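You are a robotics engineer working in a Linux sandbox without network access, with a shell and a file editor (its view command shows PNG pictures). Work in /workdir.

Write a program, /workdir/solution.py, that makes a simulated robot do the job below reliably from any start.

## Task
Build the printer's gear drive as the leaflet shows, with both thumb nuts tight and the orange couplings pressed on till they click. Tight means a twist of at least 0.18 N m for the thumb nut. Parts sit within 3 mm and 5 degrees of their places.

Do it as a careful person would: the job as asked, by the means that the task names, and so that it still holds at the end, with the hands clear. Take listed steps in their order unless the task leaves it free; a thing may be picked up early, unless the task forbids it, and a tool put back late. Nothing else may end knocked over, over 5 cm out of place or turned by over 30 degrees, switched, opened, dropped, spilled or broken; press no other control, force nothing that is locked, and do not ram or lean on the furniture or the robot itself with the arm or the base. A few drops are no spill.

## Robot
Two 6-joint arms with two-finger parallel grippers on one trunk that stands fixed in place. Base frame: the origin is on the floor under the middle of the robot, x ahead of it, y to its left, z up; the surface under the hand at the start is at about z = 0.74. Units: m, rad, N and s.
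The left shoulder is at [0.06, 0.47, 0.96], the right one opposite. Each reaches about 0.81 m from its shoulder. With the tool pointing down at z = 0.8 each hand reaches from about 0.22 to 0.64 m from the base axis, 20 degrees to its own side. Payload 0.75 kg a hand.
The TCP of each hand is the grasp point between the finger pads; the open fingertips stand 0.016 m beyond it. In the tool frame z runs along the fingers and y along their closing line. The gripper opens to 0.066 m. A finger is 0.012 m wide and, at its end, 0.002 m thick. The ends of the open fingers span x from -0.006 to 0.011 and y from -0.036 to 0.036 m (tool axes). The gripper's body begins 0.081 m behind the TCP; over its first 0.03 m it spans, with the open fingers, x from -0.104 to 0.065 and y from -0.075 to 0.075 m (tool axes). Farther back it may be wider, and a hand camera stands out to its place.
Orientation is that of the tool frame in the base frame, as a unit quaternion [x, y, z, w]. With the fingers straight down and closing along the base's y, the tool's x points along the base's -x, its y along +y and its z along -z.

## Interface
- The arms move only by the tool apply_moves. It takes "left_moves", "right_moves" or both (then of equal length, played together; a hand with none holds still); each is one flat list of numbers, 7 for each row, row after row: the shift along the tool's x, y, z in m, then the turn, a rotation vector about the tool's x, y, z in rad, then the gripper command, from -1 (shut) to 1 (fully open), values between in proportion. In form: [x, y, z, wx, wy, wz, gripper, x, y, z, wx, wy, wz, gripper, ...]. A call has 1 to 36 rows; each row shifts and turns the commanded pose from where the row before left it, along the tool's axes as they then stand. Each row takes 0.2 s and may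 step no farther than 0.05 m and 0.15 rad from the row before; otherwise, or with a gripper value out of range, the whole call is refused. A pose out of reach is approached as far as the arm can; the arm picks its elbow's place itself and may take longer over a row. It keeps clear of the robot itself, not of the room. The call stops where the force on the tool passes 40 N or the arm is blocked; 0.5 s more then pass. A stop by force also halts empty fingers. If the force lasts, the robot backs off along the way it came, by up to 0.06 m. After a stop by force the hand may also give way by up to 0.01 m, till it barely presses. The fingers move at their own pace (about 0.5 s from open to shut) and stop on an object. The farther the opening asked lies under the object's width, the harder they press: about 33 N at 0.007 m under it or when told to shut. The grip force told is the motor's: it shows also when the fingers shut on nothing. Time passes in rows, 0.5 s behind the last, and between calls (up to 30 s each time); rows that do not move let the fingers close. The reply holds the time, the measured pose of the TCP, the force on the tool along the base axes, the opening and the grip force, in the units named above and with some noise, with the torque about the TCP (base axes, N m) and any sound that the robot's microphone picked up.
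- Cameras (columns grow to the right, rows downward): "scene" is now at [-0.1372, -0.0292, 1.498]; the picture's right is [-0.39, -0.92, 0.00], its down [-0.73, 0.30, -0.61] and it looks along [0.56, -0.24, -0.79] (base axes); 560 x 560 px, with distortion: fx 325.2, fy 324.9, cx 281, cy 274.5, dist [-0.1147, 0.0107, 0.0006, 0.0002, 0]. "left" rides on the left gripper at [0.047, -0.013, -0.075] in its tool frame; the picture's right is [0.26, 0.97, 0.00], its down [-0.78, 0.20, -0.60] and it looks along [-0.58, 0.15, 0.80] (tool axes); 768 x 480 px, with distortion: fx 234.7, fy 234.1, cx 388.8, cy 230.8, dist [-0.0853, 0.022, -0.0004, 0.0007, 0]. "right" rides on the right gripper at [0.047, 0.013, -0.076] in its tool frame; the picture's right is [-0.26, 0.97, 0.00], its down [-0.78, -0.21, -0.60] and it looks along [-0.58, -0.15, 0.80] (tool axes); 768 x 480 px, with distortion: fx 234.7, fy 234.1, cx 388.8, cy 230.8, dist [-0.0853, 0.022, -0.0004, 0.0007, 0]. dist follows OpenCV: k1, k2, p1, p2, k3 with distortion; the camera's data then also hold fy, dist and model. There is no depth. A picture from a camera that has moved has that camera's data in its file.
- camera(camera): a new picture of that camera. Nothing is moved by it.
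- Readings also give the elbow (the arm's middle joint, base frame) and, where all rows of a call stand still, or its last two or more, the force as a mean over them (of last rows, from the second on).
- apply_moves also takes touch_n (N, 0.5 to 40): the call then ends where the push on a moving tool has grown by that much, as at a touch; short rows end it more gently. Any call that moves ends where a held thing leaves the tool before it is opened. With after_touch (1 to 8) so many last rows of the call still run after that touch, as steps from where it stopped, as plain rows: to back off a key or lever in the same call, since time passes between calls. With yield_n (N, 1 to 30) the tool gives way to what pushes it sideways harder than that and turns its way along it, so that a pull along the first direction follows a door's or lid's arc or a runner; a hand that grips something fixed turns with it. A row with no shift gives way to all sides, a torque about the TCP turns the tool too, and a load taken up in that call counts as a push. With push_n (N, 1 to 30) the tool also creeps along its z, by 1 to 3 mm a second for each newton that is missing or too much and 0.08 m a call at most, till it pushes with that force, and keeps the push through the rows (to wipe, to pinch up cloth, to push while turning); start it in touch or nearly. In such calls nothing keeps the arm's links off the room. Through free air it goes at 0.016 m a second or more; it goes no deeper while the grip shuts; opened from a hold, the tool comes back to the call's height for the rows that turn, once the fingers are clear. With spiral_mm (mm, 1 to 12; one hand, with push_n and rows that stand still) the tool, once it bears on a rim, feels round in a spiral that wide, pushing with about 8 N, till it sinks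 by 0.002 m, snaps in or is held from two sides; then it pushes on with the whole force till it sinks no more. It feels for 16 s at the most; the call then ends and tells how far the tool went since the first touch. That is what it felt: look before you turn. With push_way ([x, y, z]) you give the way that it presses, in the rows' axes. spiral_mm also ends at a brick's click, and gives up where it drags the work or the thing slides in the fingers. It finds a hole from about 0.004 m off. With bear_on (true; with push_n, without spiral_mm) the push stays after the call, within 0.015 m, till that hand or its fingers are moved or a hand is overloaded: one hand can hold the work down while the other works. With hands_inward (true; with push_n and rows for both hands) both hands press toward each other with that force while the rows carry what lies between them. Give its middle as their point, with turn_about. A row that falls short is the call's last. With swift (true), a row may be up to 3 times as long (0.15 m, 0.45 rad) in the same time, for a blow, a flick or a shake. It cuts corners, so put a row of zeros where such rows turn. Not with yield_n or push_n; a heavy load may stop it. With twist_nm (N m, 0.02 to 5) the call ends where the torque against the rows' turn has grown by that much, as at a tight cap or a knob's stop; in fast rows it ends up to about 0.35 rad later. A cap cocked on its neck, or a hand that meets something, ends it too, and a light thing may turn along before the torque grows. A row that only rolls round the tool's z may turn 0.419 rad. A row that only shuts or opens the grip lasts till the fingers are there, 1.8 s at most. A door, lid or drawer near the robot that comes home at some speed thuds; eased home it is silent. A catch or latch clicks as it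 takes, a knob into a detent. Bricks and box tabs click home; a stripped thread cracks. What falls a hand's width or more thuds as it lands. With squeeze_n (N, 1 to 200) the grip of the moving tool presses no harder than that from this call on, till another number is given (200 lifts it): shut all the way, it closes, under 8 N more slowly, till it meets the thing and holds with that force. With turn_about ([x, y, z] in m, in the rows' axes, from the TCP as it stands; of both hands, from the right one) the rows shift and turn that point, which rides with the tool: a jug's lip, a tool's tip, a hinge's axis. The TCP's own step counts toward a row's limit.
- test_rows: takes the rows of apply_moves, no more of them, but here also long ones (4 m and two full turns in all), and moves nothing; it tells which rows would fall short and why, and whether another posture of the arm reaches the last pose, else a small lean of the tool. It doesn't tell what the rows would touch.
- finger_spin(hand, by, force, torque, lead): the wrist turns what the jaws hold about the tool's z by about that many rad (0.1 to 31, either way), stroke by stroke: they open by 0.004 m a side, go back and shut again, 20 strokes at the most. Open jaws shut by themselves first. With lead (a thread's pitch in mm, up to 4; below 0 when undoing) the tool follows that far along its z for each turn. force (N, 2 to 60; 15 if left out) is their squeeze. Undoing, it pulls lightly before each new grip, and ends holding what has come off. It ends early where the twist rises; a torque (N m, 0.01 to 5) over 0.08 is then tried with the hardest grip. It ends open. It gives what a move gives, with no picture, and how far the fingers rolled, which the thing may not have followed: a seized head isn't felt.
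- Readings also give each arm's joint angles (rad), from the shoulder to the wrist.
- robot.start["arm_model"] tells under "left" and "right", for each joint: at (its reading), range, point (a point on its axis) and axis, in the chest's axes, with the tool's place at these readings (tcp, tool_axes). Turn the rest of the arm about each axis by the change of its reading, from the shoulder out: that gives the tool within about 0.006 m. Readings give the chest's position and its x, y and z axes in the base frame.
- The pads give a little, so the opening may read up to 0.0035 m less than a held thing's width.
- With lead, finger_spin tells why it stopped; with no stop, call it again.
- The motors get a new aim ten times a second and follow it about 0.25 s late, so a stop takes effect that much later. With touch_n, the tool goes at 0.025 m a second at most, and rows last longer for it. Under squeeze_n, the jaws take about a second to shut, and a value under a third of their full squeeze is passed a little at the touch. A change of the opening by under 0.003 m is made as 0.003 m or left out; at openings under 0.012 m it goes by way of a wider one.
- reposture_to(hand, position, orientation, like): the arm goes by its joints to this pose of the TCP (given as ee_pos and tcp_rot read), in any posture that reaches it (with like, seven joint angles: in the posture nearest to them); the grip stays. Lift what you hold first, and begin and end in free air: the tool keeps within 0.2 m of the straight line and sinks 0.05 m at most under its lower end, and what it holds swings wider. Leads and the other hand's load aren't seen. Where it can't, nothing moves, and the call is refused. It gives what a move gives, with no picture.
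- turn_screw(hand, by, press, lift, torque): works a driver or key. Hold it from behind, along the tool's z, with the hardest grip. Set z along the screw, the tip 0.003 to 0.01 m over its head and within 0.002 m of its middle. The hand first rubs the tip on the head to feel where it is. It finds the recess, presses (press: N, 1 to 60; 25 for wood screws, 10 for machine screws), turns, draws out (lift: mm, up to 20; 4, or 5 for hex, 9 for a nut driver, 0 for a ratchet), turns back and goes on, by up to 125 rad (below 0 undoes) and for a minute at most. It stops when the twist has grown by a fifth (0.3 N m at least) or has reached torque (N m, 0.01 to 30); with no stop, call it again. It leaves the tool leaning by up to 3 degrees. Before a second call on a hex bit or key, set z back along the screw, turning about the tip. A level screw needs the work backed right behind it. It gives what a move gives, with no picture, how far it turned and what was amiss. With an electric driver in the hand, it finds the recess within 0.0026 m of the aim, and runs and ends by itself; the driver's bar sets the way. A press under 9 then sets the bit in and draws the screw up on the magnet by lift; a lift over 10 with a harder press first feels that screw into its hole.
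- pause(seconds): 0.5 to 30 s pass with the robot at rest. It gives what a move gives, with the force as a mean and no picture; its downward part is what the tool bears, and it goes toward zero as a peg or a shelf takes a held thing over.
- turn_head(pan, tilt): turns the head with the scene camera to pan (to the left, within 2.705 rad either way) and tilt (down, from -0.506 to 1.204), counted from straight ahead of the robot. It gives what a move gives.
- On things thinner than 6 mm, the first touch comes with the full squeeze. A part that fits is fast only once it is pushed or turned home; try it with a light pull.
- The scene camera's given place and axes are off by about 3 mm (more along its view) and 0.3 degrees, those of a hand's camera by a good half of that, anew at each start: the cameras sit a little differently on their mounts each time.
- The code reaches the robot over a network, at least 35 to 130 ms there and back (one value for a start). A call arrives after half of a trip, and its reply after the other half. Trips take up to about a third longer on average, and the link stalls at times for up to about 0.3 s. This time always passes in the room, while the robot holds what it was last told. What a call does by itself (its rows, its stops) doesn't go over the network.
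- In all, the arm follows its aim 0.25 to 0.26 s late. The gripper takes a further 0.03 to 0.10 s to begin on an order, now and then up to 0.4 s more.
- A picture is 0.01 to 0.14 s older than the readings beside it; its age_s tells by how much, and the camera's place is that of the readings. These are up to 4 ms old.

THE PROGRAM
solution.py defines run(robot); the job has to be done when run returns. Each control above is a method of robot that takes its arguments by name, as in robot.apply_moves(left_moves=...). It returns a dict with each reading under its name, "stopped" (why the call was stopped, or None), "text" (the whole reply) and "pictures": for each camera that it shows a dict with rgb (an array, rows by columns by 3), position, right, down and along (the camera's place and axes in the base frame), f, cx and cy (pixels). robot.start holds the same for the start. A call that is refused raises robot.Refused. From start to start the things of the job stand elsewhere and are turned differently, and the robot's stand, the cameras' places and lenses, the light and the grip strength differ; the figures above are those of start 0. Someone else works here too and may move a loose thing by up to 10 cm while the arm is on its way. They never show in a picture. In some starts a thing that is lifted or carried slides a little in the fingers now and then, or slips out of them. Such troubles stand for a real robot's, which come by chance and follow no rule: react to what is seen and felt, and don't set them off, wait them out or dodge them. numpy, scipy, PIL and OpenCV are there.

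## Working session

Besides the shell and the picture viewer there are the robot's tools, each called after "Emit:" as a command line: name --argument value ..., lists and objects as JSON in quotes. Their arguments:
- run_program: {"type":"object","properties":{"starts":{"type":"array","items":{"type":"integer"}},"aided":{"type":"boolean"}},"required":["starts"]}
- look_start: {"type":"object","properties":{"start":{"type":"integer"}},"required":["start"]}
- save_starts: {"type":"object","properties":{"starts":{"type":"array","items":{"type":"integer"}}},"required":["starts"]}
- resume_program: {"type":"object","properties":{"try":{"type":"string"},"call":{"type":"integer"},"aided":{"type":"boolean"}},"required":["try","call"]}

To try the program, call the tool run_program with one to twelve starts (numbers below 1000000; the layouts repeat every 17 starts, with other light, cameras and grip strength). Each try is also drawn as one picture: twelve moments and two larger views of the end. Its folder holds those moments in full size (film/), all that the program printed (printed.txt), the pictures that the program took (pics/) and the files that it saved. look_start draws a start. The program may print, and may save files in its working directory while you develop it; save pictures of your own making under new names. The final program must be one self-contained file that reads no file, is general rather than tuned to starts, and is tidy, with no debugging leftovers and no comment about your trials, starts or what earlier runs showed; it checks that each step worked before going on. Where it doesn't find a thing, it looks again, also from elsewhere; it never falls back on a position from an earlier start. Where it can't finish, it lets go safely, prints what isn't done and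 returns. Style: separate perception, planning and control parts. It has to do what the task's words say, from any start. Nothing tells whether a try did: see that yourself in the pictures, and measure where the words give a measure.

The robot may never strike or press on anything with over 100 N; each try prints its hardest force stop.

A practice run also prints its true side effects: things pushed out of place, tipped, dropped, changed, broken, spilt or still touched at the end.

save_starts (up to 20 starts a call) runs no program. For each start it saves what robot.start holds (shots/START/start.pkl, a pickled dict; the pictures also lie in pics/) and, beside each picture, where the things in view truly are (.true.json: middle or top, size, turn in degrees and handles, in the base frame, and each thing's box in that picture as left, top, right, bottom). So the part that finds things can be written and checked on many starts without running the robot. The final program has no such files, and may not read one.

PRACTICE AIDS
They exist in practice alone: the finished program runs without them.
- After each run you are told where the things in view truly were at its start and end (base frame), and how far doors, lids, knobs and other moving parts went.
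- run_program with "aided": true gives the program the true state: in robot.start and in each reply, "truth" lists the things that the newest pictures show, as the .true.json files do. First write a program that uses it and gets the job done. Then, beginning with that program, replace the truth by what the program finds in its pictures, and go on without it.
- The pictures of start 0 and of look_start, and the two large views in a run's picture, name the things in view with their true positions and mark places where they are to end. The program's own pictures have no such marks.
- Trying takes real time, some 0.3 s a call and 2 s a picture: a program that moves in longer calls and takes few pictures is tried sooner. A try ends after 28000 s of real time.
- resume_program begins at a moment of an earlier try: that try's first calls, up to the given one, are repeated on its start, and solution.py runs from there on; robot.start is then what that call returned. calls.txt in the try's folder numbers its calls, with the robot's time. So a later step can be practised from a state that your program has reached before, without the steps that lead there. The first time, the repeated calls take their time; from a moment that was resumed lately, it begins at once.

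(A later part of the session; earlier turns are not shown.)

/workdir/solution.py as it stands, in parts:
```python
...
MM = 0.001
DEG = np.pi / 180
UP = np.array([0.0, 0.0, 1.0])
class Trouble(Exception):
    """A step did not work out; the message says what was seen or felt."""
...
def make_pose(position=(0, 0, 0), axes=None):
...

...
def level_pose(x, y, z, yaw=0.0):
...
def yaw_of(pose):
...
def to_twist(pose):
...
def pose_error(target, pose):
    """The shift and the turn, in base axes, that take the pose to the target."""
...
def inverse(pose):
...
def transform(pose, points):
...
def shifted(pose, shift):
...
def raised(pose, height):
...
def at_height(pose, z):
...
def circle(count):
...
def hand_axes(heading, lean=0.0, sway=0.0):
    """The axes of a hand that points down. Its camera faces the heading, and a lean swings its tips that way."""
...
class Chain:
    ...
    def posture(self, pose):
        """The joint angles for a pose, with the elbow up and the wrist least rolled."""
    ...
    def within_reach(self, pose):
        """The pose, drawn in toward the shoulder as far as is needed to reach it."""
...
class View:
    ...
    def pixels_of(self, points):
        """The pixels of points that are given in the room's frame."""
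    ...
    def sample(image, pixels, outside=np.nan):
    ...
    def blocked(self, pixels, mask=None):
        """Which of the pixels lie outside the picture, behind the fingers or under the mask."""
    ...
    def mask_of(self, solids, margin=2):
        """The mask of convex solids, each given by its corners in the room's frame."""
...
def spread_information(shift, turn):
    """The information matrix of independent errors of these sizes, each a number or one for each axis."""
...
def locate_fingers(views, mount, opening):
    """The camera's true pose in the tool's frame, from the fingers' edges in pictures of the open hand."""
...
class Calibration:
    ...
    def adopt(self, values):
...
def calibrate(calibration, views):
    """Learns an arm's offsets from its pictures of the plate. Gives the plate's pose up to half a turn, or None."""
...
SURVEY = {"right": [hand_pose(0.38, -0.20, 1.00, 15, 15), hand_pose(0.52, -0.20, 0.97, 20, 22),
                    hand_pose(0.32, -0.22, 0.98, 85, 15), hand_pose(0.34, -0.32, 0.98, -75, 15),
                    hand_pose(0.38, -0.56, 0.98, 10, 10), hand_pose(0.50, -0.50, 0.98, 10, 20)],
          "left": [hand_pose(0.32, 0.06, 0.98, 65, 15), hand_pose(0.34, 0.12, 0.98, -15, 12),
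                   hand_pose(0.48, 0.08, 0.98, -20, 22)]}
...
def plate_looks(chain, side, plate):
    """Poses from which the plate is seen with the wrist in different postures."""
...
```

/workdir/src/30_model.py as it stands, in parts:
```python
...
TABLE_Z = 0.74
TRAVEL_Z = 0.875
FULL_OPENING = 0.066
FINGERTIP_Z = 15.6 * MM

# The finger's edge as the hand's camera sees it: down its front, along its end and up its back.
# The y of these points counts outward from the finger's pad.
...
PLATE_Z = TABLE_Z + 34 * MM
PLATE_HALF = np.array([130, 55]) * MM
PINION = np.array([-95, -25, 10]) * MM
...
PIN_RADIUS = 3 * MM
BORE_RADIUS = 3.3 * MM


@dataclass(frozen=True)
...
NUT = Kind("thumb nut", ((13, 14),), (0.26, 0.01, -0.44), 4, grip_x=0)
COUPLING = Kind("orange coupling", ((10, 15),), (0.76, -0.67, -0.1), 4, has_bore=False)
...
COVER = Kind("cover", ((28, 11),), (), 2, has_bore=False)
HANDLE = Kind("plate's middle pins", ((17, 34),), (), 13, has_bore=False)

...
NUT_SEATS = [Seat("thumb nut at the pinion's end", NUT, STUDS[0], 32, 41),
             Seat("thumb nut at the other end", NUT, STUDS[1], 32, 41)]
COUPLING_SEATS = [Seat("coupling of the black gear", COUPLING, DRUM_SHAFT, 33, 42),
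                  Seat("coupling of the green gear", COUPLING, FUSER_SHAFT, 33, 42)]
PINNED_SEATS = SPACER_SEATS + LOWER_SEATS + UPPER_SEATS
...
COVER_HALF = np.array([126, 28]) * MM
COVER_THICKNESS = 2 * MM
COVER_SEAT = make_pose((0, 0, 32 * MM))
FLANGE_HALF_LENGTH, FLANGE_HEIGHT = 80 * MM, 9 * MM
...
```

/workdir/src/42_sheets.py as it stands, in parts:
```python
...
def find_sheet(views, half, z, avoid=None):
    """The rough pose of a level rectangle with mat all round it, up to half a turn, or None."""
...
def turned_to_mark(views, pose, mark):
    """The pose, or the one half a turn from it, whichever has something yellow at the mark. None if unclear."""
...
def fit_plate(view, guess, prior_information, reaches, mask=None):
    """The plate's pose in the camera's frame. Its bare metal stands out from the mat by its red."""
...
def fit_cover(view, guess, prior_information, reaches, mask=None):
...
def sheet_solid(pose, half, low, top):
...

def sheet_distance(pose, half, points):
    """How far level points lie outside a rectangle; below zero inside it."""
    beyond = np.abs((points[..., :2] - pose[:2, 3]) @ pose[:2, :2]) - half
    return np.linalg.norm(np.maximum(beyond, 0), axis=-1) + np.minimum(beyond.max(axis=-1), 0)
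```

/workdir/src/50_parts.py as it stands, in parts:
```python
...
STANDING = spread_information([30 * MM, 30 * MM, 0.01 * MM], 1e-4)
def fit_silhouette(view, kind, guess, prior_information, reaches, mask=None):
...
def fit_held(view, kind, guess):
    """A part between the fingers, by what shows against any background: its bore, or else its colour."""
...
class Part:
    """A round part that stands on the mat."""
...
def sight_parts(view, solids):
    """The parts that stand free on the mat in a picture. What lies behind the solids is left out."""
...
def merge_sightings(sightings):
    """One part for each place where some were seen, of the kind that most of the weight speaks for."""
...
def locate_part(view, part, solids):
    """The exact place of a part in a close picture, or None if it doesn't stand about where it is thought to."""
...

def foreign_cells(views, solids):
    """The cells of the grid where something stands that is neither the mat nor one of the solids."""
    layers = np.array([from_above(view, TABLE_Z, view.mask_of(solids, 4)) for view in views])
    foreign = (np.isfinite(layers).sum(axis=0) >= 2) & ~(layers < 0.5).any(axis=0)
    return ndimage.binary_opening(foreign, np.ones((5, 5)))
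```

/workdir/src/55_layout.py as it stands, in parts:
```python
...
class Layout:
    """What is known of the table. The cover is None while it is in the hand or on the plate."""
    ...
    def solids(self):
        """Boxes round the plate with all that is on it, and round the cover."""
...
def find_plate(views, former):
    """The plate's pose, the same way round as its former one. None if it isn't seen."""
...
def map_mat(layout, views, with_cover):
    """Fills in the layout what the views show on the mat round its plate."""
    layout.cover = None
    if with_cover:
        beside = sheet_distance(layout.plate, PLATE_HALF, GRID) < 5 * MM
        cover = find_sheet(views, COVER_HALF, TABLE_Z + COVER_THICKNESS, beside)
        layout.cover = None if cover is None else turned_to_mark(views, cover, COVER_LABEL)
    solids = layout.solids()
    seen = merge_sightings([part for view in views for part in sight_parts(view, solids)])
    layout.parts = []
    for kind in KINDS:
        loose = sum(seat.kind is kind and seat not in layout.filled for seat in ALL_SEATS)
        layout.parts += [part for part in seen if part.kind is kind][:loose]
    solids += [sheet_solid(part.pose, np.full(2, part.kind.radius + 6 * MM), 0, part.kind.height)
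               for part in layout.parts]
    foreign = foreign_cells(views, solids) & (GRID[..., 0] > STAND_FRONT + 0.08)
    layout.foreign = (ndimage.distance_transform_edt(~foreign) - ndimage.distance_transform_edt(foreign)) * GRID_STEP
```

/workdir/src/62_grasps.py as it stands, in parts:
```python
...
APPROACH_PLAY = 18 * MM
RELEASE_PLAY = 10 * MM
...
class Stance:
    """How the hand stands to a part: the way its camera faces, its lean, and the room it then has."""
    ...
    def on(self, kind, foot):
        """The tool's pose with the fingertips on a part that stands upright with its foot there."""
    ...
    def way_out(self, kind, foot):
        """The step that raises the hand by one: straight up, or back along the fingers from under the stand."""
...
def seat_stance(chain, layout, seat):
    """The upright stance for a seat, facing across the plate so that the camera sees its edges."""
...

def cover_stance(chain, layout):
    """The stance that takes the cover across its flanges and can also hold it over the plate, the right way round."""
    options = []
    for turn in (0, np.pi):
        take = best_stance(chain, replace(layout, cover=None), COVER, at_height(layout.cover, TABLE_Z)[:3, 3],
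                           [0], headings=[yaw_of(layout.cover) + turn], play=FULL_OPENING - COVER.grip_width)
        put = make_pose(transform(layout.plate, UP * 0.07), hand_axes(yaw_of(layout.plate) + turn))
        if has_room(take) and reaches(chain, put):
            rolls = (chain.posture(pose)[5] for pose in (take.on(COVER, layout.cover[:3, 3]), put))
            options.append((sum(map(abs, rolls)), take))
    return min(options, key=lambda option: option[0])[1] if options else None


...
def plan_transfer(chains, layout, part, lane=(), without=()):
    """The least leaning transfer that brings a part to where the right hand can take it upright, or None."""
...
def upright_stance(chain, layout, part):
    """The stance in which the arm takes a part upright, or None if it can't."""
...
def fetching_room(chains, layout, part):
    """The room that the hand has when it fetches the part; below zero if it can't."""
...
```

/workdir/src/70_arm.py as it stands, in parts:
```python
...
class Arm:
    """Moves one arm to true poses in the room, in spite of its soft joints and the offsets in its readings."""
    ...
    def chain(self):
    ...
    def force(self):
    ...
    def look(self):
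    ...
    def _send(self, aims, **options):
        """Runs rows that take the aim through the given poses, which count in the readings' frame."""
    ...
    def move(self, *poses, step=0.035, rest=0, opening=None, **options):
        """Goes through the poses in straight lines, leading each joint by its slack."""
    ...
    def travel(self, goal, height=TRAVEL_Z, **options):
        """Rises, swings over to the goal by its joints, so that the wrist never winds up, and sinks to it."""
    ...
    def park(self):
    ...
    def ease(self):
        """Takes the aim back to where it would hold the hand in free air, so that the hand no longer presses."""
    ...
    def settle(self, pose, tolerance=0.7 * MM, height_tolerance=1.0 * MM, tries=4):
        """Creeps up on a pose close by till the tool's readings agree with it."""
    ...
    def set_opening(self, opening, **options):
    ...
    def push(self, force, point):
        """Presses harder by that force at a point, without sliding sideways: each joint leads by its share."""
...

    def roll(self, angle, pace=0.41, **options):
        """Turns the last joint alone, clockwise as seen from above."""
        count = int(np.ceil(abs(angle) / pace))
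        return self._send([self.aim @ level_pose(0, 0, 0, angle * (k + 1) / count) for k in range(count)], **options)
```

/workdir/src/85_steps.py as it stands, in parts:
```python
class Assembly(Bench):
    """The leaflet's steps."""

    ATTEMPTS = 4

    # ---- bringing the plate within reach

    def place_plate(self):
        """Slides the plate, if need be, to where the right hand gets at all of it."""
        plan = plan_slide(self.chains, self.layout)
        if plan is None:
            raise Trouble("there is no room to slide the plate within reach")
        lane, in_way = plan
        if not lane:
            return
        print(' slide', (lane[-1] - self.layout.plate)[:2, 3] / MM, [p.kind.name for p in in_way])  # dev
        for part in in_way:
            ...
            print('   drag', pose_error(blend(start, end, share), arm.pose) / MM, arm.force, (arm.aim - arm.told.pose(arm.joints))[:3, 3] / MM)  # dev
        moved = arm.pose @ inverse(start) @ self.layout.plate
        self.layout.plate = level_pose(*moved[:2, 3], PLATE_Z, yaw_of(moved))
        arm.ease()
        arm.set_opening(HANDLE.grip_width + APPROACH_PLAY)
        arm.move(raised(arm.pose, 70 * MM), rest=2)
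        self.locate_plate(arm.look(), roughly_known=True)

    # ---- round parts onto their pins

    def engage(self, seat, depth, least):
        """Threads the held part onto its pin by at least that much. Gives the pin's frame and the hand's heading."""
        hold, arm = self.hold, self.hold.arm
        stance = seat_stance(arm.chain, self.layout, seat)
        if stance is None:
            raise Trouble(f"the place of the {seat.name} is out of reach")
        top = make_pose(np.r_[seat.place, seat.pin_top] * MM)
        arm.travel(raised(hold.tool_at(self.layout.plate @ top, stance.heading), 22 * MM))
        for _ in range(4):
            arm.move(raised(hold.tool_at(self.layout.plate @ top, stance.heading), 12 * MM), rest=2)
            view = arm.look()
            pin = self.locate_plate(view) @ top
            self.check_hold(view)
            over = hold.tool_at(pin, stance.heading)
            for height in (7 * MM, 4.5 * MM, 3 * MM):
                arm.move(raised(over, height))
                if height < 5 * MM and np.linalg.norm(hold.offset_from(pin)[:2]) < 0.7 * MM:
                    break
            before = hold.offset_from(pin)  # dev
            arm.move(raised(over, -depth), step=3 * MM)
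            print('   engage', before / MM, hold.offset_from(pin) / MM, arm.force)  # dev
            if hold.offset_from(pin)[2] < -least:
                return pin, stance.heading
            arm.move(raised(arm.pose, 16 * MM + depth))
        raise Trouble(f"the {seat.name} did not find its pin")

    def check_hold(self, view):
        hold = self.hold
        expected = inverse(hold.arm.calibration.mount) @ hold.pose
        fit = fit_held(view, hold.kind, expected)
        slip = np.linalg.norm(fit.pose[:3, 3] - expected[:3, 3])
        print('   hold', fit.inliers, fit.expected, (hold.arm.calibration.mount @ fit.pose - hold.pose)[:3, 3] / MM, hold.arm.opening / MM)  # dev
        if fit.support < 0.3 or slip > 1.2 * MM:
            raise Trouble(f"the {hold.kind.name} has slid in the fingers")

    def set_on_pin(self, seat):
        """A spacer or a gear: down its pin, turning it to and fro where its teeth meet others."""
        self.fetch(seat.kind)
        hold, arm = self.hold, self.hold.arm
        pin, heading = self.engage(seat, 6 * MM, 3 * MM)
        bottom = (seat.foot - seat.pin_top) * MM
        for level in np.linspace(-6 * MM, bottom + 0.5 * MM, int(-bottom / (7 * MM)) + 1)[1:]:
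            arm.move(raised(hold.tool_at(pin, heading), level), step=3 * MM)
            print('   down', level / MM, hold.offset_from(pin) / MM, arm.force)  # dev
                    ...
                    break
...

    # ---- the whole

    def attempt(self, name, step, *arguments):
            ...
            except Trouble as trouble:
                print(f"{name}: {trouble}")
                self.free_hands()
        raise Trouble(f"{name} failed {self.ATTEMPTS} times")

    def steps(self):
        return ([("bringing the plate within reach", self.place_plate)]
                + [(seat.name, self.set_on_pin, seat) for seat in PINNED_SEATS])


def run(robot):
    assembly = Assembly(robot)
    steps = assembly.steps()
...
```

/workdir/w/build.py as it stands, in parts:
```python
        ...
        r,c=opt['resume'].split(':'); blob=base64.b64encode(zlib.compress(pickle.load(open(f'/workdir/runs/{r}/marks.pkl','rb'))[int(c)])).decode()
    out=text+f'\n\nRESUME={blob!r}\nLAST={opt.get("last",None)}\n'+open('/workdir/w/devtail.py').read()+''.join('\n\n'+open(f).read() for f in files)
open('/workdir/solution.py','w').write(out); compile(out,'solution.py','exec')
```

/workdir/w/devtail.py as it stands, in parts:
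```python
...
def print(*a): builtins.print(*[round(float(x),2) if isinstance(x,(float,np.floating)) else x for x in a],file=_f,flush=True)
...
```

```bash
cd /workdir && python3 - <<'EOF'
import re
def sub(f,a,b,n=1):
    s=open(f).read(); assert s.count(a)>=1,(f,a); open(f,'w').write(s.replace(a,b) if n==0 else s.replace(a,b,n))
m='src/30_model.py'
sub(m,', 18.5)',', 20.5)',0); sub(m,', 9.5)',', 11.5)',0)
sub(m,'((17, 34),)','((17.6, 34),)')
sub(m,'BORE_RADIUS = 3.3 * MM\n','BORE_RADIUS = 3.3 * MM\nTHREAD_PITCH = 1 * MM\n')
a='src/70_arm.py'
sub(a,'''    def roll(self, angle, pace=0.41, **options):
        """Turns the last joint alone, clockwise as seen from above."""
        count = int(np.ceil(abs(angle) / pace))
        return self._send([self.aim @ level_pose(0, 0, 0, angle * (k + 1) / count) for k in range(count)], **options)
''','''    def roll(self, angle, pace=0.41, pitch=0.0, **options):
        """Turns the last joint, clockwise as seen from above, and follows a thread of that pitch."""
        count = int(np.ceil(abs(angle) / pace))
        turns = angle * np.arange(1, count + 1) / count
        return self._send([raised(self.aim, -pitch * turn / (2 * np.pi)) @ level_pose(0, 0, 0, turn) for turn in turns],
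                          **options)
''')
l='src/55_layout.py'
sub(l,'''    seen = merge_sightings([part for view in views for part in sight_parts(view, solids)])
''','''    unseen = [replace(part, weight=1e-3) for part in layout.parts if not seen_bare(views, part)]
    seen = merge_sightings(unseen + [part for view in views for part in sight_parts(view, solids)])
''')
p='src/50_parts.py'
sub(p,'''def foreign_cells(''','''def seen_bare(views, part):
    """Whether some picture shows the bare mat where the part stood."""
    points = transform(part.pose, circle(6) * 0.6 * part.kind.radius + UP * 4 * MM)
    for view in views:
        pixels = view.pixels_of(points)
        if not view.blocked(pixels).any() and view.sample(view.off_mat, pixels).mean() < 0.3:
            return True
    return False


def foreign_cells(''')
EOF
cat > src/80_job.py <<'EOF'
# =============================================================================
# The job
# =============================================================================

@dataclass
class Hold:
    """What a hand holds: its kind, its pose in the tool's frame, and the hand's lean to it.

    The refuge is a pose of the tool at which it can be put down. Without one it is let go where it is."""
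    arm: Arm
    kind: Kind
    pose: np.ndarray
    refuge: np.ndarray
    lean: float = 0.0

    def tool_at(self, frame, heading):
        """The tool's pose that puts a round part at the frame, with the camera facing the heading."""
        natural = make_pose(axes=hand_axes(heading, self.lean)) @ self.pose
        return frame @ level_pose(0, 0, 0, yaw_of(natural) - yaw_of(frame)) @ inverse(self.pose)

    def offset_from(self, frame):
        """Where the held thing is, in the frame."""
        return (inverse(frame) @ self.arm.pose @ self.pose)[:3, 3]


class Bench:
    """Looks the table over, and takes up and puts down what stands on it."""

    BEARING_FORCE = 9.0

    def __init__(self, robot):
        self.arms = {side: Arm(robot, side) for side in ("right", "left")}
        self.layout = None
        self.hold = None

    @property
    def chains(self):
        return {side: arm.chain for side, arm in self.arms.items()}

    def use(self, side):
        """Gives one arm, with the other out of its way."""
        self.arms["left" if side == "right" else "right"].park()
        return self.arms[side]

    # ---- looking

    def look_from(self, side, poses):
        arm, views = self.use(side), []
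        for pose in poses:
            arm.travel(pose, rest=2, opening=FULL_OPENING)
            views.append(arm.look())
        return views

    def first_survey(self):
        """Calibrates both arms on the plate, and maps the table."""
        plate, views = None, []
        for side, arm in self.arms.items():
            wide = self.look_from(side, SURVEY[side])
            calibration = arm.calibration
            calibration.finger_mount, _ = locate_fingers(wide, calibration.told_mount, arm.opening)
            calibration.adopt(calibration.values)
            for some in (wide[:2], wide[:1], wide[1:2], wide):
                plate = find_sheet(some, PLATE_HALF, PLATE_Z) if plate is None else plate
            if plate is None:
                raise Trouble("the plate is not in sight")
            close = self.look_from(side, plate_looks(arm.chain, side, plate))
            found = calibrate(calibration, close + wide)
            if found is None:
                raise Trouble(f"the {side} camera's pictures of the plate do not agree")
            print('cal', side, calibration.values / DEG, found[:2, 3] / MM, yaw_of(found) / DEG)  # dev
            plate = found if side == "right" else plate
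            views += wide + close
        plate = turned_to_mark(views, plate, PINION)
        if plate is None:
            raise Trouble("the plate's pinion is not in sight")
        self.layout = Layout(plate, None, [], [])
        map_mat(self.layout, views, with_cover=True)

    def survey(self):
        """Maps the table anew, as things may have been moved or dropped."""
        if self.layout is None:
            return self.first_survey()
        views = self.look_from("left", SURVEY["left"]) + self.look_from("right", SURVEY["right"])
        plate = find_plate(views, self.layout.plate)
        if plate is None:
            raise Trouble("the plate is not in sight")
        self.layout.plate = plate
        for view in self.look_from("right", plate_looks(self.chains["right"], "right", plate)[:2]):
            self.locate_plate(view, roughly_known=True)
            views.append(view)
        map_mat(self.layout, views, with_cover=not self.layout.covered)

    def cover_mask(self, view):
        """What the cover hides of the plate in a picture, from the hand or from its seat."""
        if self.hold and self.hold.kind is COVER:
            pose = view.pose @ inverse(self.hold.arm.calibration.mount) @ self.hold.pose
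        elif self.layout.covered:
            pose = self.layout.plate @ COVER_SEAT
        else:
            return None
        return view.mask_of(cover_solids(pose), 4)

    def locate_plate(self, view, roughly_known=False):
        """The plate's pose as this picture has it, which is the truest for a hand in this posture."""
        guess, mask = inverse(view.pose) @ self.layout.plate, self.cover_mask(view)
        if roughly_known:
            fit = fit_plate(view, guess, spread_information([0.02, 0.02, 0.003], [0.02, 0.02, 0.15]),
                            (30, 20, 12, 6, 3, 2, 2), mask)
        else:
            fit = fit_plate(view, guess, spread_information([0.004, 0.004, 0.002], [0.008, 0.008, 0.02]),
                            (10, 6, 3, 2, 2), mask)
        plate = view.pose @ fit.pose
        print('   plate', fit.inliers, fit.expected, to_twist(inverse(self.layout.plate) @ plate) / MM)  # dev
        if fit.inliers < 40 or fit.support < 0.6:
            raise Trouble("the plate is not where it was")
        self.layout.plate = level_pose(*plate[:2, 3], PLATE_Z, yaw_of(plate))
        return plate

    # ---- taking up and putting down

    @staticmethod
    def close_on(arm, kind, goal, way=UP):
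        """Lowers the open fingers to the goal and shuts them on a thing of that kind."""
        for height in (12 * MM, 4 * MM, 0):
            arm.move(shifted(goal, way * height))
            if arm.pose[2, 3] > goal[2, 3] + height + 7 * MM:
                raise Trouble(f"the fingers met something above the {kind.name}")
        opening = arm.opening
        for height in (0, 2.5 * MM):
            arm.settle(shifted(goal, way * height))
            print('   at', pose_error(goal, arm.pose) / MM, arm.force)  # dev
            arm.set_opening(0)
            print('   shut', arm.opening / MM)  # dev
            width = arm.opening + PAD_GIVE
            if abs(width - kind.grip_width) < 2.5 * MM:
                return
            arm.set_opening(opening)
            if width < kind.grip_width:
                break
        raise Trouble(f"the fingers shut to {width / MM:.0f} mm, which does not fit the {kind.name}")

    def pick_up(self, side, part, stance):
        arm, kind = self.use(side), part.kind
        print(' pick', side, kind.name, part.place / MM, stance.heading / DEG, stance.lean / DEG, stance.clearance / MM, arm.reading['clock'])  # dev
        way = stance.way_out(kind, part.place)
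        above = way * (kind.height - kind.tip_height * MM + 25 * MM)
        arm.travel(shifted(stance.on(kind, part.pose[:3, 3]), above), rest=2, opening=kind.grip_width + APPROACH_PLAY)
        place = locate_part(arm.look(), part, self.layout.solids())
        if place is None:
            raise Trouble(f"the {kind.name} is not where it was seen")
        part.place = place
        self.close_on(arm, kind, stance.on(kind, part.pose[:3, 3]), way)
        self.hold = Hold(arm, kind, inverse(arm.pose) @ part.pose, arm.pose, stance.lean)
        self.layout.parts.remove(part)
        if side == "right" and stance.lean == 0:
            view = arm.look()
            outline = fit_silhouette(view, kind, inverse(view.pose) @ part.pose, STANDING, (6, 3, 2))
            fit = fit_held(view, kind, outline.pose)
            print('   held', self.hold.pose[:3, 3] / MM, outline.inliers, outline.expected, (arm.calibration.mount @ outline.pose)[:3, 3] / MM, fit.inliers, fit.expected, (arm.calibration.mount @ fit.pose)[:3, 3] / MM)  # dev
            self.hold.pose = arm.calibration.mount @ fit.pose
        arm.move(shifted(arm.pose, above))

    def put_down(self):
        """Lowers what is held at its refuge till the mat bears it, and lets go."""
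        hold, arm = self.hold, self.hold.arm
        arm.travel(raised(hold.refuge, 25 * MM))
        for height in np.array([15, 11, 8, 5, 2.5, 0.5]) * MM:
            arm.move(raised(hold.refuge, height))
            if arm.pose[2, 3] > hold.refuge[2, 3] + height + 1.5 * MM and arm.force[2] > self.BEARING_FORCE:
                arm.ease()
                break
        print('   put', hold.refuge[:2, 3] / MM, pose_error(hold.refuge, arm.pose)[:3] / MM, arm.force, arm.opening / MM)  # dev
        stands = arm.pose @ hold.pose
        if hold.kind is COVER:
            self.layout.cover = level_pose(*stands[:2, 3], TABLE_Z + COVER_THICKNESS, yaw_of(stands))
        else:
            self.layout.parts.append(Part(hold.kind, stands[:2, 3]))
        self.let_go(APPROACH_PLAY)

    def let_go(self, play):
        """Opens the fingers by that play, and raises them clear of what they held."""
        arm, kind = self.hold.arm, self.hold.kind
        arm.set_opening(kind.grip_width + play)
        self.hold = None
        arm.move(raised(arm.pose, kind.height - kind.tip_height * MM + 15 * MM), step=0.02)

    def bring_near(self, part, lane=()):
        """Stands a part where the right hand can take it upright, clear of the plate's lane."""
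        transfer = plan_transfer(self.chains, self.layout, part, lane)
        if transfer is None:
            raise Trouble(f"no hand gets at the {part.kind.name}")
        self.pick_up(transfer.side, part, transfer.take)
        self.hold.refuge = self.hold.tool_at(make_pose(transfer.spot), transfer.put.heading)
        self.put_down()

    def fetch(self, kind):
        """Takes a part of that kind upright into the right hand."""
        for _ in range(3):
            parts = [part for part in self.layout.parts if part.kind is kind]
            if not parts:
                raise Trouble(f"no {kind.name} is in sight")
            for part in parts:
                stance = upright_stance(self.chains["right"], self.layout, part)
                if stance:
                    return self.pick_up("right", part, stance)
            self.bring_near(max(parts, key=lambda part: fetching_room(self.chains, self.layout, part)))
        raise Trouble(f"the {kind.name} could not be brought within reach")

    @staticmethod
    def locate_cover(view, guess, shift, turn, reaches):
        """The cover's pose in the room, from a picture and a guess that may be off by that shift and turn."""
        fit = fit_cover(view, inverse(view.pose) @ guess, spread_information(shift, turn), reaches)
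        print('   cover', fit.inliers, fit.expected, to_twist(inverse(guess) @ view.pose @ fit.pose) / MM)  # dev
        if fit.inliers < 25 or fit.support < 0.4:
            raise Trouble("the cover is not where it should be")
        return view.pose @ fit.pose

    def fetch_cover(self):
        """Takes the cover across its flanges into the right hand."""
        arm, layout = self.use("right"), self.layout
        if layout.cover is None:
            raise Trouble("the cover is not in sight")
        stance = cover_stance(arm.chain, layout)
        if stance is None:
            raise Trouble("the hand does not get at the cover")
        print(' take cover', layout.cover[:2, 3] / MM, stance.heading / DEG, stance.clearance / MM, arm.reading['clock'])  # dev
        turn = stance.heading - yaw_of(layout.cover)
        for height, reaches in ((70 * MM, (14, 8, 4, 2, 2)), (25 * MM, (6, 3, 2, 2))):
            arm.travel(raised(cover_grip(layout.cover, turn), height), height=0 if height < 0.05 else TRAVEL_Z, rest=2,
                       opening=FULL_OPENING)
            layout.cover = self.locate_cover(arm.look(), layout.cover, [0.01, 0.01, 1e-5], [1e-4, 1e-4, 0.05], reaches)
        self.close_on(arm, COVER, cover_grip(layout.cover, turn))
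        self.hold = Hold(arm, COVER, inverse(arm.pose) @ layout.cover, arm.pose)
        layout.cover = None
        self.check_cover_hold(arm.look(), [0.003, 0.003, 0.001], [0.003, 0.003, 0.03])
        arm.move(raised(arm.pose, 30 * MM), step=0.015)

    def check_cover_hold(self, view, shift=1.5 * MM, turn=(0.005, 0.02, 0.01)):
        """Sees how the cover lies in the fingers."""
        hold = self.hold
        tool = view.pose @ inverse(hold.arm.calibration.mount)
        hold.pose = inverse(tool) @ self.locate_cover(view, tool @ hold.pose, shift, turn, (6, 3, 2, 2))

    def free_hands(self):
        """After trouble: puts down what is still held, and raises the hands."""
        hold = self.hold
        if hold:
            hold.arm.ease()
            if hold.arm.opening < hold.kind.grip_width - 6 * MM:
                self.hold = None
            elif hold.refuge is None:
                self.let_go(RELEASE_PLAY)
            else:
                self.put_down()
        for arm in self.arms.values():
            if arm.pose[2, 3] < TRAVEL_Z - 0.01:
                arm.ease()
                arm.set_opening(max(arm.opening + RELEASE_PLAY, 0.02) if arm.grip == -1 else arm.opening)
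                arm.move(arm.chain.within_reach(at_height(arm.pose, TRAVEL_Z)))
EOF
python3 - <<'EOF'
def sub(f,a,b,n=1):
    s=open(f).read(); assert s.count(a)>=1,(f,a); open(f,'w').write(s.replace(a,b) if n==0 else s.replace(a,b,n))
sub('/workdir/src/30_model.py','FINGERTIP_Z = 15.6 * MM\n','FINGERTIP_Z = 15.6 * MM\nPAD_GIVE = 1.3 * MM\n')
sub('/workdir/src/42_sheets.py','def sheet_distance(','''def cover_solids(pose):
    return [sheet_solid(pose, COVER_HALF, -COVER_THICKNESS, 0),
            sheet_solid(pose, (FLANGE_HALF_LENGTH, COVER_HALF[1]), 0, FLANGE_HEIGHT)]


def sheet_distance(''')
sub('/workdir/src/62_grasps.py','def cover_stance(','''def cover_grip(cover, turn):
    """The tool's pose on the lying cover's flanges, with the camera facing along it, turned by that much."""
    return Stance(yaw_of(cover) + turn, 0).on(COVER, at_height(cover, TABLE_Z)[:3, 3])


def cover_stance(''')
s=open('/workdir/src/85_steps.py').read()
i=s.index('    # ---- round parts onto their pins'); j=s.index('    # ---- the whole')
new='''    # ---- round parts onto their pins

    def engage(self, seat, stages):
        """Threads the held part onto its pin. Gives the frame of the pin's top, and the hand's heading.

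        Each stage names a depth to aim for, and the least depth that shows that the pin is in the bore."""
        hold, arm = self.hold, self.hold.arm
        stance = seat_stance(arm.chain, self.layout, seat)
        if stance is None:
            raise Trouble(f"the place of the {seat.name} is out of reach")
        top = make_pose(np.r_[seat.place, seat.pin_top] * MM)
        arm.travel(raised(hold.tool_at(self.layout.plate @ top, stance.heading), 24 * MM))
        for _ in range(4):
            arm.move(raised(hold.tool_at(self.layout.plate @ top, stance.heading), 14 * MM), rest=2)
            view = arm.look()
            self.check_hold(view)
            pin = self.locate_plate(view) @ top
            over = hold.tool_at(pin, stance.heading)
            for height in np.array([8, 5.5, 4, 3]) * MM:
                arm.move(raised(over, height))
                if height < 6 * MM and np.linalg.norm(hold.offset_from(pin)[:2]) < 0.7 * MM:
                    break
            for depth, least in stages:
                before = hold.offset_from(pin)  # dev
                arm.move(raised(over, -depth), step=3 * MM)
                print('   engage', before / MM, hold.offset_from(pin) / MM, arm.force)  # dev
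                if hold.offset_from(pin)[2] > -least:
                    break
            else:
                return pin, stance.heading
            dev_look(self, top)  # dev
            arm.move(raised(arm.pose, 14 * MM + depth))
        raise Trouble(f"the {seat.name} did not find its pin")

    def check_hold(self, view):
        hold = self.hold
        expected = inverse(hold.arm.calibration.mount) @ hold.pose
        fit = fit_held(view, hold.kind, expected)
        slip = np.linalg.norm(fit.pose[:3, 3] - expected[:3, 3])
        print('   hold', fit.inliers, fit.expected, (hold.arm.calibration.mount @ fit.pose - hold.pose)[:3, 3] / MM, hold.arm.opening / MM)  # dev
        if fit.support < 0.3 or slip > 1.2 * MM:
            raise Trouble(f"the {hold.kind.name} has slid in the fingers")

    def leave_seated(self, seat):
        arm = self.hold.arm
        self.let_go(RELEASE_PLAY)
        self.layout.filled.append(seat)
        arm.move(raised(arm.pose, 15 * MM), rest=1); self.locate_plate(arm.look())  # dev

    def set_on_pin(self, seat):
        """A spacer or a gear: down its pin, turning it to and fro where its teeth meet others."""
        self.fetch(seat.kind)
        hold, arm = self.hold, self.hold.arm
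        pin, heading = self.engage(seat, [(3.5 * MM, 1 * MM), (8 * MM, 4.5 * MM)])
        bottom = (seat.foot - seat.pin_top) * MM
        for level in np.linspace(-8 * MM, bottom + 0.5 * MM, int(-bottom / (7 * MM)) + 1)[1:]:
            arm.move(raised(hold.tool_at(pin, heading), level), step=3 * MM)
            print('   down', level / MM, hold.offset_from(pin) / MM, arm.force)  # dev
            for turn in (0.12, -0.12, 0.25, -0.25, 0.12, -0.12):
                if hold.offset_from(pin)[2] < level + 2.5 * MM:
                    break
                arm.move(raised(hold.tool_at(pin, heading + turn), hold.offset_from(pin)[2] - MM))
                print('   mesh', turn, hold.offset_from(pin) / MM, arm.force, arm.twist)  # dev
            if hold.offset_from(pin)[2] > level + 2.5 * MM:
                raise Trouble(f"the {seat.name} does not go down its pin")
        self.leave_seated(seat)

    # ---- the cover

    def put_on_cover(self):
        self.fetch_cover()
        hold, arm = self.hold, self.hold.arm

        def over(plate, height, aside=0.0):
            return plate @ COVER_SEAT @ make_pose((0, aside, height)) @ inverse(hold.pose)

        camera_side = np.sign((inverse(hold.pose) @ arm.calibration.mount)[1, 3])
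        for _ in range(3):
            arm.travel(over(self.layout.plate, 30 * MM, camera_side * 50 * MM), rest=2)
            view = arm.look()
            self.check_cover_hold(view)
            plate = self.locate_plate(view)
            arm.move(over(plate, 24 * MM), step=0.02, rest=2)
            view = arm.look()
            self.check_cover_hold(view)
            dev_plate(self, view, plate)  # dev
            seat = plate @ COVER_SEAT
            for height in np.array([19, 17, 16, 15]) * MM:
                arm.move(over(plate, height))
                print('   over', to_twist(inverse(seat) @ arm.pose @ hold.pose) / MM)  # dev
                if height < 18 * MM and np.linalg.norm(hold.offset_from(seat)[:2]) < 0.6 * MM:
                    break
            if all(self.work_cover_down(seat, level * MM) for level in (8, 4, 0)):
                break
            dev_look(self, COVER_SEAT)  # dev
            arm.move(raised(arm.pose, 30 * MM), step=0.01)
        else:
            raise Trouble("the cover did not find the pins")
        arm.ease()
        self.let_go(FULL_OPENING)
        self.layout.covered = True
        arm.move(raised(arm.pose, 50 * MM), rest=2)
        view = arm.look()
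        seat = self.locate_plate(view) @ COVER_SEAT
        self.locate_cover(view, seat, 2 * MM, 0.02, (6, 3, 2, 2))

    def work_cover_down(self, seat, level):
        """Lowers the cover to that height over its seat, rubbing it about where it stands on a pin."""
        hold, arm = self.hold, self.hold.arm
        rubs = [(0, 0, 0), (0, 0, 0.6), (0, 0, -0.6), (1.5, 0, 0), (0, 1.5, 0), (-1.5, 0, 0), (0, -1.5, 0)]
        for number, (x, y, yaw) in enumerate(rubs):
            height = hold.offset_from(seat)[2] - 0.5 * MM if number else level
            arm.move(seat @ level_pose(x * MM, y * MM, height, yaw * DEG) @ inverse(hold.pose), step=3 * MM)
            print('   lower', level / MM, to_twist(inverse(seat) @ arm.pose @ hold.pose) / MM, arm.force)  # dev
            if hold.offset_from(seat)[2] < level + 2 * MM:
                return True
        return False

    # ---- the thumb nuts

    def screw_on(self, seat):
        """Starts a nut on its stud, and runs it down with strokes of the wrist till it is tight."""
        self.fetch(NUT)
        hold, arm = self.hold, self.hold.arm
        stud, _ = self.engage(seat, [(4.5 * MM, 0.8 * MM)])
        dev_look(self, make_pose(np.r_[seat.place, seat.pin_top] * MM))  # dev
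        hold.refuge = None
        to_go = (seat.pin_top - seat.foot) * MM + hold.offset_from(stud)[2]
        for stroke in range(self.MOST_STROKES):
            begin = arm.joints[5]
            tight = self.turn_nut(pace=0.41 if to_go > 3 * MM else 0.17)
            to_go -= (arm.joints[5] - begin) / (2 * np.pi) * THREAD_PITCH
            print('   stroke', stroke, to_go / MM, hold.offset_from(stud) / MM, arm.force, arm.twist, arm.opening / MM, tight)  # dev
            if tight or stroke == 0:
                arm.ease()
            if tight:
                break
            arm.set_opening(NUT.grip_width + RELEASE_PLAY)
            arm.roll(-self.STROKE_START - arm.joints[5])
            excess = hold.offset_from(stud)[2] - max(to_go, 0) + (seat.pin_top - seat.foot) * MM
            if abs(excess) > 2 * MM:
                arm.move(raised(arm.pose, -excess))
                print('   regrip', excess / MM, hold.offset_from(stud) / MM)  # dev
            arm.set_opening(0)
            if abs(arm.opening + PAD_GIVE - NUT.grip_width) > 4 * MM:
                raise Trouble(f"the {seat.name} came off its stud")
        if not tight or to_go > 3 * MM:
            raise Trouble(f"the {seat.name} did not run down its thread")
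        self.leave_seated(seat)

    def turn_nut(self, pace):
        """One stroke of the wrist. Tells whether the nut became tight in it."""
        arm = self.hold.arm
        while arm.joints[5] < self.STROKE_END - 0.15:
            if not arm.roll(self.STROKE_END - arm.joints[5], pace, THREAD_PITCH, twist_nm=0.1):
                break
            twists = []
            while len(twists) < 14 and arm.joints[5] < self.STROKE_START and (len(twists) < 4 or twists[-1] > 0.15):
                arm.roll(0.035)
                twists.append(arm.twist)
                print('   nip', arm.joints[5], arm.twist, arm.opening / MM)  # dev
                if len(twists) > 1 and min(twists[-2:]) > self.TIGHT_TWIST:
                    return True
            if len(twists) > 4 and np.median(twists[-5:]) > self.LEAST_TWIST:
                return True
        return False

    # ---- the couplings

    def press_on(self, seat):
        """Sets a coupling on its shaft, and presses ever harder till it clicks."""
        self.fetch(COUPLING)
        hold, arm = self.hold, self.hold.arm
        shaft, _ = self.engage(seat, [(5 * MM, 0.8 * MM)])
        dev_look(self, make_pose(np.r_[seat.place, seat.pin_top] * MM))  # dev
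        for _ in range(9):
            arm.push(-3.5 * UP, shaft[:3, 3])
            print('   press', hold.offset_from(shaft) / MM, arm.force, arm.heard)  # dev
            if "snap" in arm.heard or "click" in arm.heard:
                hold.refuge = None
                arm.ease()
                return self.leave_seated(seat)
        raise Trouble(f"the {seat.name} did not click")

'''
s=s[:i]+new+s[j:]
s=s.replace('''    ATTEMPTS = 4
''','''    ATTEMPTS = 4
    # The wrist's strokes on a nut, in rad either side of its middle.
    STROKE_START, STROKE_END, MOST_STROKES = 2.9, 2.5, 15
    # The twist is read with the wrist's friction in it, so these lie well over the 0.18 N m that are asked for.
    TIGHT_TWIST, LEAST_TWIST = 0.38, 0.3
''')
s=s.replace('''for seat in PINNED_SEATS])
''','''for seat in PINNED_SEATS]
                + [("cover", self.put_on_cover)]
                + [(seat.name, self.screw_on, seat) for seat in NUT_SEATS]
                + [(seat.name, self.press_on, seat) for seat in COUPLING_SEATS])
''')
s=s.replace('print(f"{name}: {trouble}")','print(f"{name}: {trouble}")\n                print("TROUBLE", self.arms["right"].reading["clock"])  # dev')
open('/workdir/src/85_steps.py','w').write(s)
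open('/workdir/w/devtail.py','a').write('''
def dev_look(a,top):
    h=a.hold; v=h.arm.look(); keep=a.layout.plate
    try:
        if h.kind is COVER:
            p=h.pose; a.check_cover_hold(v); h.pose=p; return
        pl=a.locate_plate(v); f=fit_held(v,h.kind,inverse(h.arm.calibration.mount)@h.pose)
        print('   devlook',f.inliers,f.expected,(inverse(pl@top)@v.pose@f.pose)[:3,3]/MM,h.offset_from(pl@top)/MM)
    except Trouble as t: print('   devlook',t)
    a.layout.plate=keep
def dev_plate(a,v,plate):
    f=fit_plate(v,inverse(v.pose)@plate,spread_information([.001,.001,.0005],[.003,.003,.005]),(4,3,2,2),a.cover_mask(v))
    print('   devplate',f.inliers,f.expected,to_twist(inverse(plate)@v.pose@f.pose)/MM)
''')
EOF
python3 w/build.py && python3 -m pyflakes solution.py 2>/dev/null | head
```

```text
(no output)
```

```bash
cd /workdir && sed -i 's/30 \* MM, camera_side \* 50 \* MM/30 * MM, -camera_side * 50 * MM/' src/85_steps.py && python3 w/build.py
```

```text
(no output)
```

Emit:
run_program --starts '[200,201,202,203,204,205]' --aided true

```text
start 200: the program ran to its end; ended at 287 s after 191 calls; force stops 0; side effects: none; picture: runs/018_start200/film.png
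truly, at the start (base frame, m): drive plate middle [0.499, -0.271, 0.778], turned 90.0 degrees; white double gear middle [0.299, 0.098, 0.753], turned -46.0 degrees; black drum gear middle [0.39, -0.59, 0.749], turned 161.0 degrees; yellow idler gear middle [0.411, 0.187, 0.749], turned -158.0 degrees; tall blue gear middle [0.38, -0.311, 0.753], turned -34.0 degrees; red double gear middle [0.276, -0.391, 0.753], turned 149.0 degrees; green fuser gear middle [0.377, -0.115, 0.749], turned 112.0 degrees; yellow idler gear middle [0.505, -0.479, 0.749], turned -144.0 degrees; gear cover middle [0.257, -0.197, 0.745], turned -85.0 degrees; brass spacer middle [0.348, 0.194, 0.755], turned -17.0 degrees; brass spacer middle [0.323, -0.318, 0.755], turned 53.0 degrees; thumb nut middle [0.375, -0.251, 0.747], turned 124.0 degrees; drive coupling middle [0.364, 0.035, 0.749], turned 178.0 degrees; thumb nut middle [0.471, -0.535, 0.747], turned -164.0 degrees; drive coupling middle [0.475, -0.587, 0.749], turned -10.0 degrees
truly, at the end (base frame, m): drive plate middle [0.499, -0.271, 0.778], turned 90.0 degrees; white double gear middle [0.299, 0.098, 0.753], turned -46.0 degrees; black drum gear middle [0.39, -0.59, 0.749], turned 161.0 degrees; yellow idler gear middle [0.411, 0.187, 0.749], turned -158.0 degrees; tall blue gear middle [0.321, -0.383, 0.753], turned -37.0 degrees; red double gear middle [0.276, -0.391, 0.753], turned 149.0 degrees; green fuser gear middle [0.377, -0.115, 0.749], turned 112.0 degrees; yellow idler gear middle [0.505, -0.479, 0.749], turned -144.0 degrees; gear cover middle [0.257, -0.197, 0.745], turned -85.0 degrees; brass spacer middle [0.513, -0.158, 0.789], turned -62.0 degrees; brass spacer middle [0.485, -0.384, 0.789],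 turned 32.0 degrees; thumb nut middle [0.375, -0.251, 0.747], turned 124.0 degrees; drive coupling middle [0.364, 0.035, 0.749], turned 178.0 degrees; thumb nut middle [0.471, -0.535, 0.747], turned -164.0 degrees; drive coupling middle [0.475, -0.587, 0.749], turned -10.0 degrees; leaflet middle [0.727, -0.2, 0.873], turned -88.0 degrees

start 201: the program ran to its end; ended at 912 s after 695 calls; force stops 0; side effects: none; picture: runs/018_start201/film.png
truly, at the start (base frame, m): drive plate middle [0.502, -0.209, 0.778], turned -95.0 degrees; white double gear middle [0.498, 0.17, 0.753], turned 35.0 degrees; black drum gear middle [0.461, -0.483, 0.749], turned -109.0 degrees; yellow idler gear middle [0.567, 0.035, 0.749], turned -171.0 degrees; tall blue gear middle [0.546, -0.43, 0.753], turned 108.0 degrees; red double gear middle [0.473, -0.394, 0.753], turned 145.0 degrees; green fuser gear middle [0.316, 0.133, 0.749], turned -174.0 degrees; yellow idler gear middle [0.607, -0.46, 0.749], turned -158.0 degrees; gear cover middle [0.364, -0.209, 0.745], turned 83.0 degrees; brass spacer middle [0.496, 0.013, 0.755], turned -36.0 degrees; brass spacer middle [0.62, -0.167, 0.755], turned -83.0 degrees; thumb nut middle [0.405, 0.094, 0.747], turned -38.0 degrees; drive coupling middle [0.273, 0.059, 0.749], turned -70.0 degrees; thumb nut middle [0.584, -0.376, 0.747], turned 21.0 degrees; drive coupling middle [0.409, -0.569, 0.749], turned -55.0 degrees
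truly, at the end (base frame, m): drive plate middle [0.476, -0.247, 0.778], turned -100.0 degrees; white double gear middle [0.489, -0.177, 0.789], turned -18.0 degrees; black drum gear middle [0.471, -0.208, 0.794], turned -69.0 degrees; green fuser gear middle [0.453, -0.313, 0.794], turned 139.0 degrees; gear cover middle [0.476, -0.247, 0.809], turned -100.0 degrees; brass spacer middle [0.509, -0.138, 0.789], turned -43.0 degrees; brass spacer middle [0.444, -0.355, 0.789], turned -132.0 degrees; thumb nut middle [0.444, -0.356, 0.813], turned -146.0 degrees; drive coupling middle [0.453, -0.313, 0.815], turned -149.0 degrees; thumb nut middle [0.509, -0.138, 0.813], turned -122.0 degrees; drive coupling middle [0.471, -0.208, 0.815], turned -49.0 degrees

start 202: the program ran to its end; ended at 467 s after 334 calls; force stops 0; side effects: none; picture: runs/018_start202/film.png
truly, at the start (base frame, m): drive plate middle [0.5, -0.13, 0.778], turned -90.0 degrees; white double gear middle [0.371, 0.082, 0.753], turned 176.0 degrees; black drum gear middle [0.379, -0.41, 0.749], turned 40.0 degrees; yellow idler gear middle [0.489, 0.192, 0.749], turned -142.0 degrees; tall blue gear middle [0.302, -0.339, 0.753], turned 143.0 degrees; red double gear middle [0.323, -0.543, 0.753], turned 163.0 degrees; green fuser gear middle [0.609, -0.081, 0.749], turned 68.0 degrees; yellow idler gear middle [0.442, -0.295, 0.749], turned -7.0 degrees; gear cover middle [0.341, -0.135, 0.745], turned -80.0 degrees; brass spacer middle [0.364, 0.298, 0.755], turned -12.0 degrees; brass spacer middle [0.58, -0.419, 0.755], turned 50.0 degrees; thumb nut middle [0.553, 0.082, 0.747], turned 32.0 degrees; drive coupling middle [0.403, 0.165, 0.749], turned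 102.0 degrees; thumb nut middle [0.555, -0.503, 0.747], turned -70.0 degrees; drive coupling middle [0.533, -0.306, 0.749], turned 78.0 degrees
truly, at the end (base frame, m): drive plate middle [0.479, -0.219, 0.778], turned -99.0 degrees; white double gear middle [0.264, 0.063, 0.753], turned -104.0 degrees; black drum gear middle [0.379, -0.41, 0.749], turned 40.0 degrees; yellow idler gear middle [0.489, 0.192, 0.749], turned -142.0 degrees; tall blue gear middle [0.479, -0.229, 0.789], turned 166.0 degrees; red double gear middle [0.487, -0.267, 0.789], turned -169.0 degrees; green fuser gear middle [0.609, -0.081, 0.749], turned 68.0 degrees; yellow idler gear middle [0.372, -0.318, 0.749], turned -45.0 degrees; gear cover middle [0.341, -0.135, 0.745], turned -80.0 degrees; brass spacer middle [0.449, -0.328, 0.789], turned -11.0 degrees; brass spacer middle [0.509, -0.109, 0.789], turned 65.0 degrees; thumb nut middle [0.553, 0.082, 0.747], turned 32.0 degrees; drive coupling middle [0.403, 0.165, 0.749], turned 102.0 degrees; thumb nut middle [0.555, -0.503, 0.747], turned -70.0 degrees; drive coupling middle [0.593, -0.33, 0.749], turned 24.0 degrees; gear chart middle [0.731, -0.537, 0.816], turned -87.0 degrees

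start 203: the program ran to its end; ended at 846 s after 638 calls; force stops 0; side effects: none; picture: runs/018_start203/film.png
truly, at the start (base frame, m): drive plate middle [0.522, -0.229, 0.778], turned -61.0 degrees; white double gear middle [0.438, 0.142, 0.753], turned -145.0 degrees; black drum gear middle [0.604, -0.485, 0.749], turned 81.0 degrees; yellow idler gear middle [0.467, -0.005, 0.749], turned -146.0 degrees; tall blue gear middle [0.525, -0.573, 0.753], turned -50.0 degrees; red double gear middle [0.525, -0.454, 0.753], turned -10.0 degrees; green fuser gear middle [0.544, -0.009, 0.749], turned 28.0 degrees; yellow idler gear middle [0.437, -0.606, 0.749], turned -143.0 degrees; gear cover middle [0.328, -0.172, 0.745], turned -81.0 degrees; brass spacer middle [0.535, 0.045, 0.755], turned 2.0 degrees; brass spacer middle [0.528, -0.395, 0.755], turned -143.0 degrees; thumb nut middle [0.403, 0.03, 0.747], turned 100.0 degrees; drive coupling middle [0.291, 0.217, 0.749], turned 67.0 degrees; thumb nut middle [0.423, -0.471, 0.747], turned 102.0 degrees; drive coupling middle [0.331, -0.36, 0.749], turned -98.0 degrees
truly, at the end (base frame, m):

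start 204: the program ran to its end; ended at 949 s after 694 calls; force stops 0; side effects: none; picture: runs/018_start204/film.png
truly, at the start (base frame, m): drive plate middle [0.464, -0.285, 0.778], turned -78.0 degrees; white double gear middle [0.297, 0.155, 0.753], turned -144.0 degrees; black drum gear middle [0.294, -0.563, 0.749], turned 156.0 degrees; yellow idler gear middle [0.449, 0.099, 0.749], turned 86.0 degrees; tall blue gear middle [0.392, -0.651, 0.753], turned 91.0 degrees; red double gear middle [0.586, -0.491, 0.753], turned 102.0 degrees; green fuser gear middle [0.501, -0.06, 0.749], turned -156.0 degrees; yellow idler gear middle [0.462, -0.459, 0.749], turned 85.0 degrees; gear cover middle [0.325, -0.264, 0.745], turned -87.0 degrees; brass spacer middle [0.49, 0.091, 0.755], turned 125.0 degrees; brass spacer middle [0.329, -0.068, 0.755], turned 129.0 degrees; thumb nut middle [0.339, 0.086, 0.747], turned -6.0 degrees; drive coupling middle [0.416, -0.111, 0.749], turned 46.0 degrees; thumb nut middle [0.244, -0.285, 0.747], turned 0.0 degrees; drive coupling middle [0.268, -0.625, 0.749], turned -152.0 degrees; leaflet middle [0.735, -0.213, 0.873], turned -91.0 degrees
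truly, at the end (base frame, m): drive plate middle [0.458, -0.291, 0.778], turned -77.0 degrees; white double gear middle [0.442, -0.222, 0.789], turned -63.0 degrees; black drum gear middle [0.438, -0.257, 0.794], turned -119.0 degrees; yellow idler gear middle [0.498, -0.371, 0.794], turned 41.0 degrees; red double gear middle [0.483, -0.333, 0.789], turned 137.0 degrees; green fuser gear middle [0.463, -0.36, 0.794], turned 160.0 degrees; yellow idler gear middle [0.472, -0.274, 0.794], turned -153.0 degrees; gear cover middle [0.459, -0.291, 0.809], turned -77.0 degrees; brass spacer middle [0.446, -0.178, 0.789], turned 113.0 degrees; thumb nut middle [0.471, -0.404, 0.813], turned -176.0 degrees; drive coupling middle [0.438, -0.257, 0.816], turned 41.0 degrees; thumb nut middle [0.446, -0.178, 0.813], turned 149.0 degrees; drive coupling middle [0.463, -0.36, 0.815], turned -102.0 degrees; gear chart middle [0.746, -0.611, 0.816], turned -97.0 degrees; leaflet middle [0.735, -0.213, 0.873], turned -91.0 degrees

start 205: the program ran to its end; ended at 850 s after 641 calls; force stops 0; side effects: none; picture: runs/018_start205/film.png
truly, at the start (base frame, m): drive plate middle [0.534, -0.224, 0.778], turned -98.0 degrees; white double gear middle [0.42, 0.21, 0.753], turned 122.0 degrees; black drum gear middle [0.383, -0.663, 0.749], turned -95.0 degrees; yellow idler gear middle [0.511, 0.008, 0.749], turned -135.0 degrees; tall blue gear middle [0.383, -0.543, 0.753], turned 52.0 degrees; red double gear middle [0.561, -0.509, 0.753], turned -56.0 degrees; green fuser gear middle [0.304, 0.1, 0.749], turned 116.0 degrees; yellow idler gear middle [0.57, -0.412, 0.749], turned -71.0 degrees; gear cover middle [0.399, -0.227, 0.745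], turned -83.0 degrees; brass spacer middle [0.46, -0.023, 0.755], turned -30.0 degrees; brass spacer middle [0.523, -0.569, 0.755], turned 36.0 degrees; thumb nut middle [0.315, -0.113, 0.747], turned -171.0 degrees; drive coupling middle [0.537, -0.056, 0.749], turned 117.0 degrees; thumb nut middle [0.292, -0.51, 0.747], turned -22.0 degrees; drive coupling middle [0.344, -0.484, 0.749], turned -129.0 degrees
truly, at the end (base frame, m): drive plate middle [0.517, -0.311, 0.778], turned -104.0 degrees; white double gear middle [0.533, -0.243, 0.789], turned 75.0 degrees; black drum gear middle [0.514, -0.272, 0.794], turned -29.0 degrees; yellow idler gear middle [0.515, -0.401, 0.794], turned 175.0 degrees; tall blue gear middle [0.516, -0.322, 0.789], turned 112.0 degrees; red double gear middle [0.52, -0.361, 0.789], turned -56.0 degrees; green fuser gear middle [0.489, -0.375, 0.794], turned 60.0 degrees; yellow idler gear middle [0.537, -0.304, 0.794], turned -23.0 degrees; gear cover middle [0.517, -0.311, 0.809], turned -104.0 degrees; brass spacer middle [0.477, -0.418, 0.789], turned -64.0 degrees; brass spacer middle [0.557, -0.205, 0.789], turned 74.0 degrees; thumb nut middle [0.557, -0.205, 0.813], turned 53.0 degrees; drive coupling middle [0.489, -0.376, 0.816], turned 63.0 degrees; thumb nut middle [0.476, -0.418, 0.813], turned -49.0 degrees; drive coupling middle [0.514, -0.272, 0.816], turned -137.0 degrees; gear chart middle [0.72, -0.628, 0.816], turned -88.0 degrees
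```

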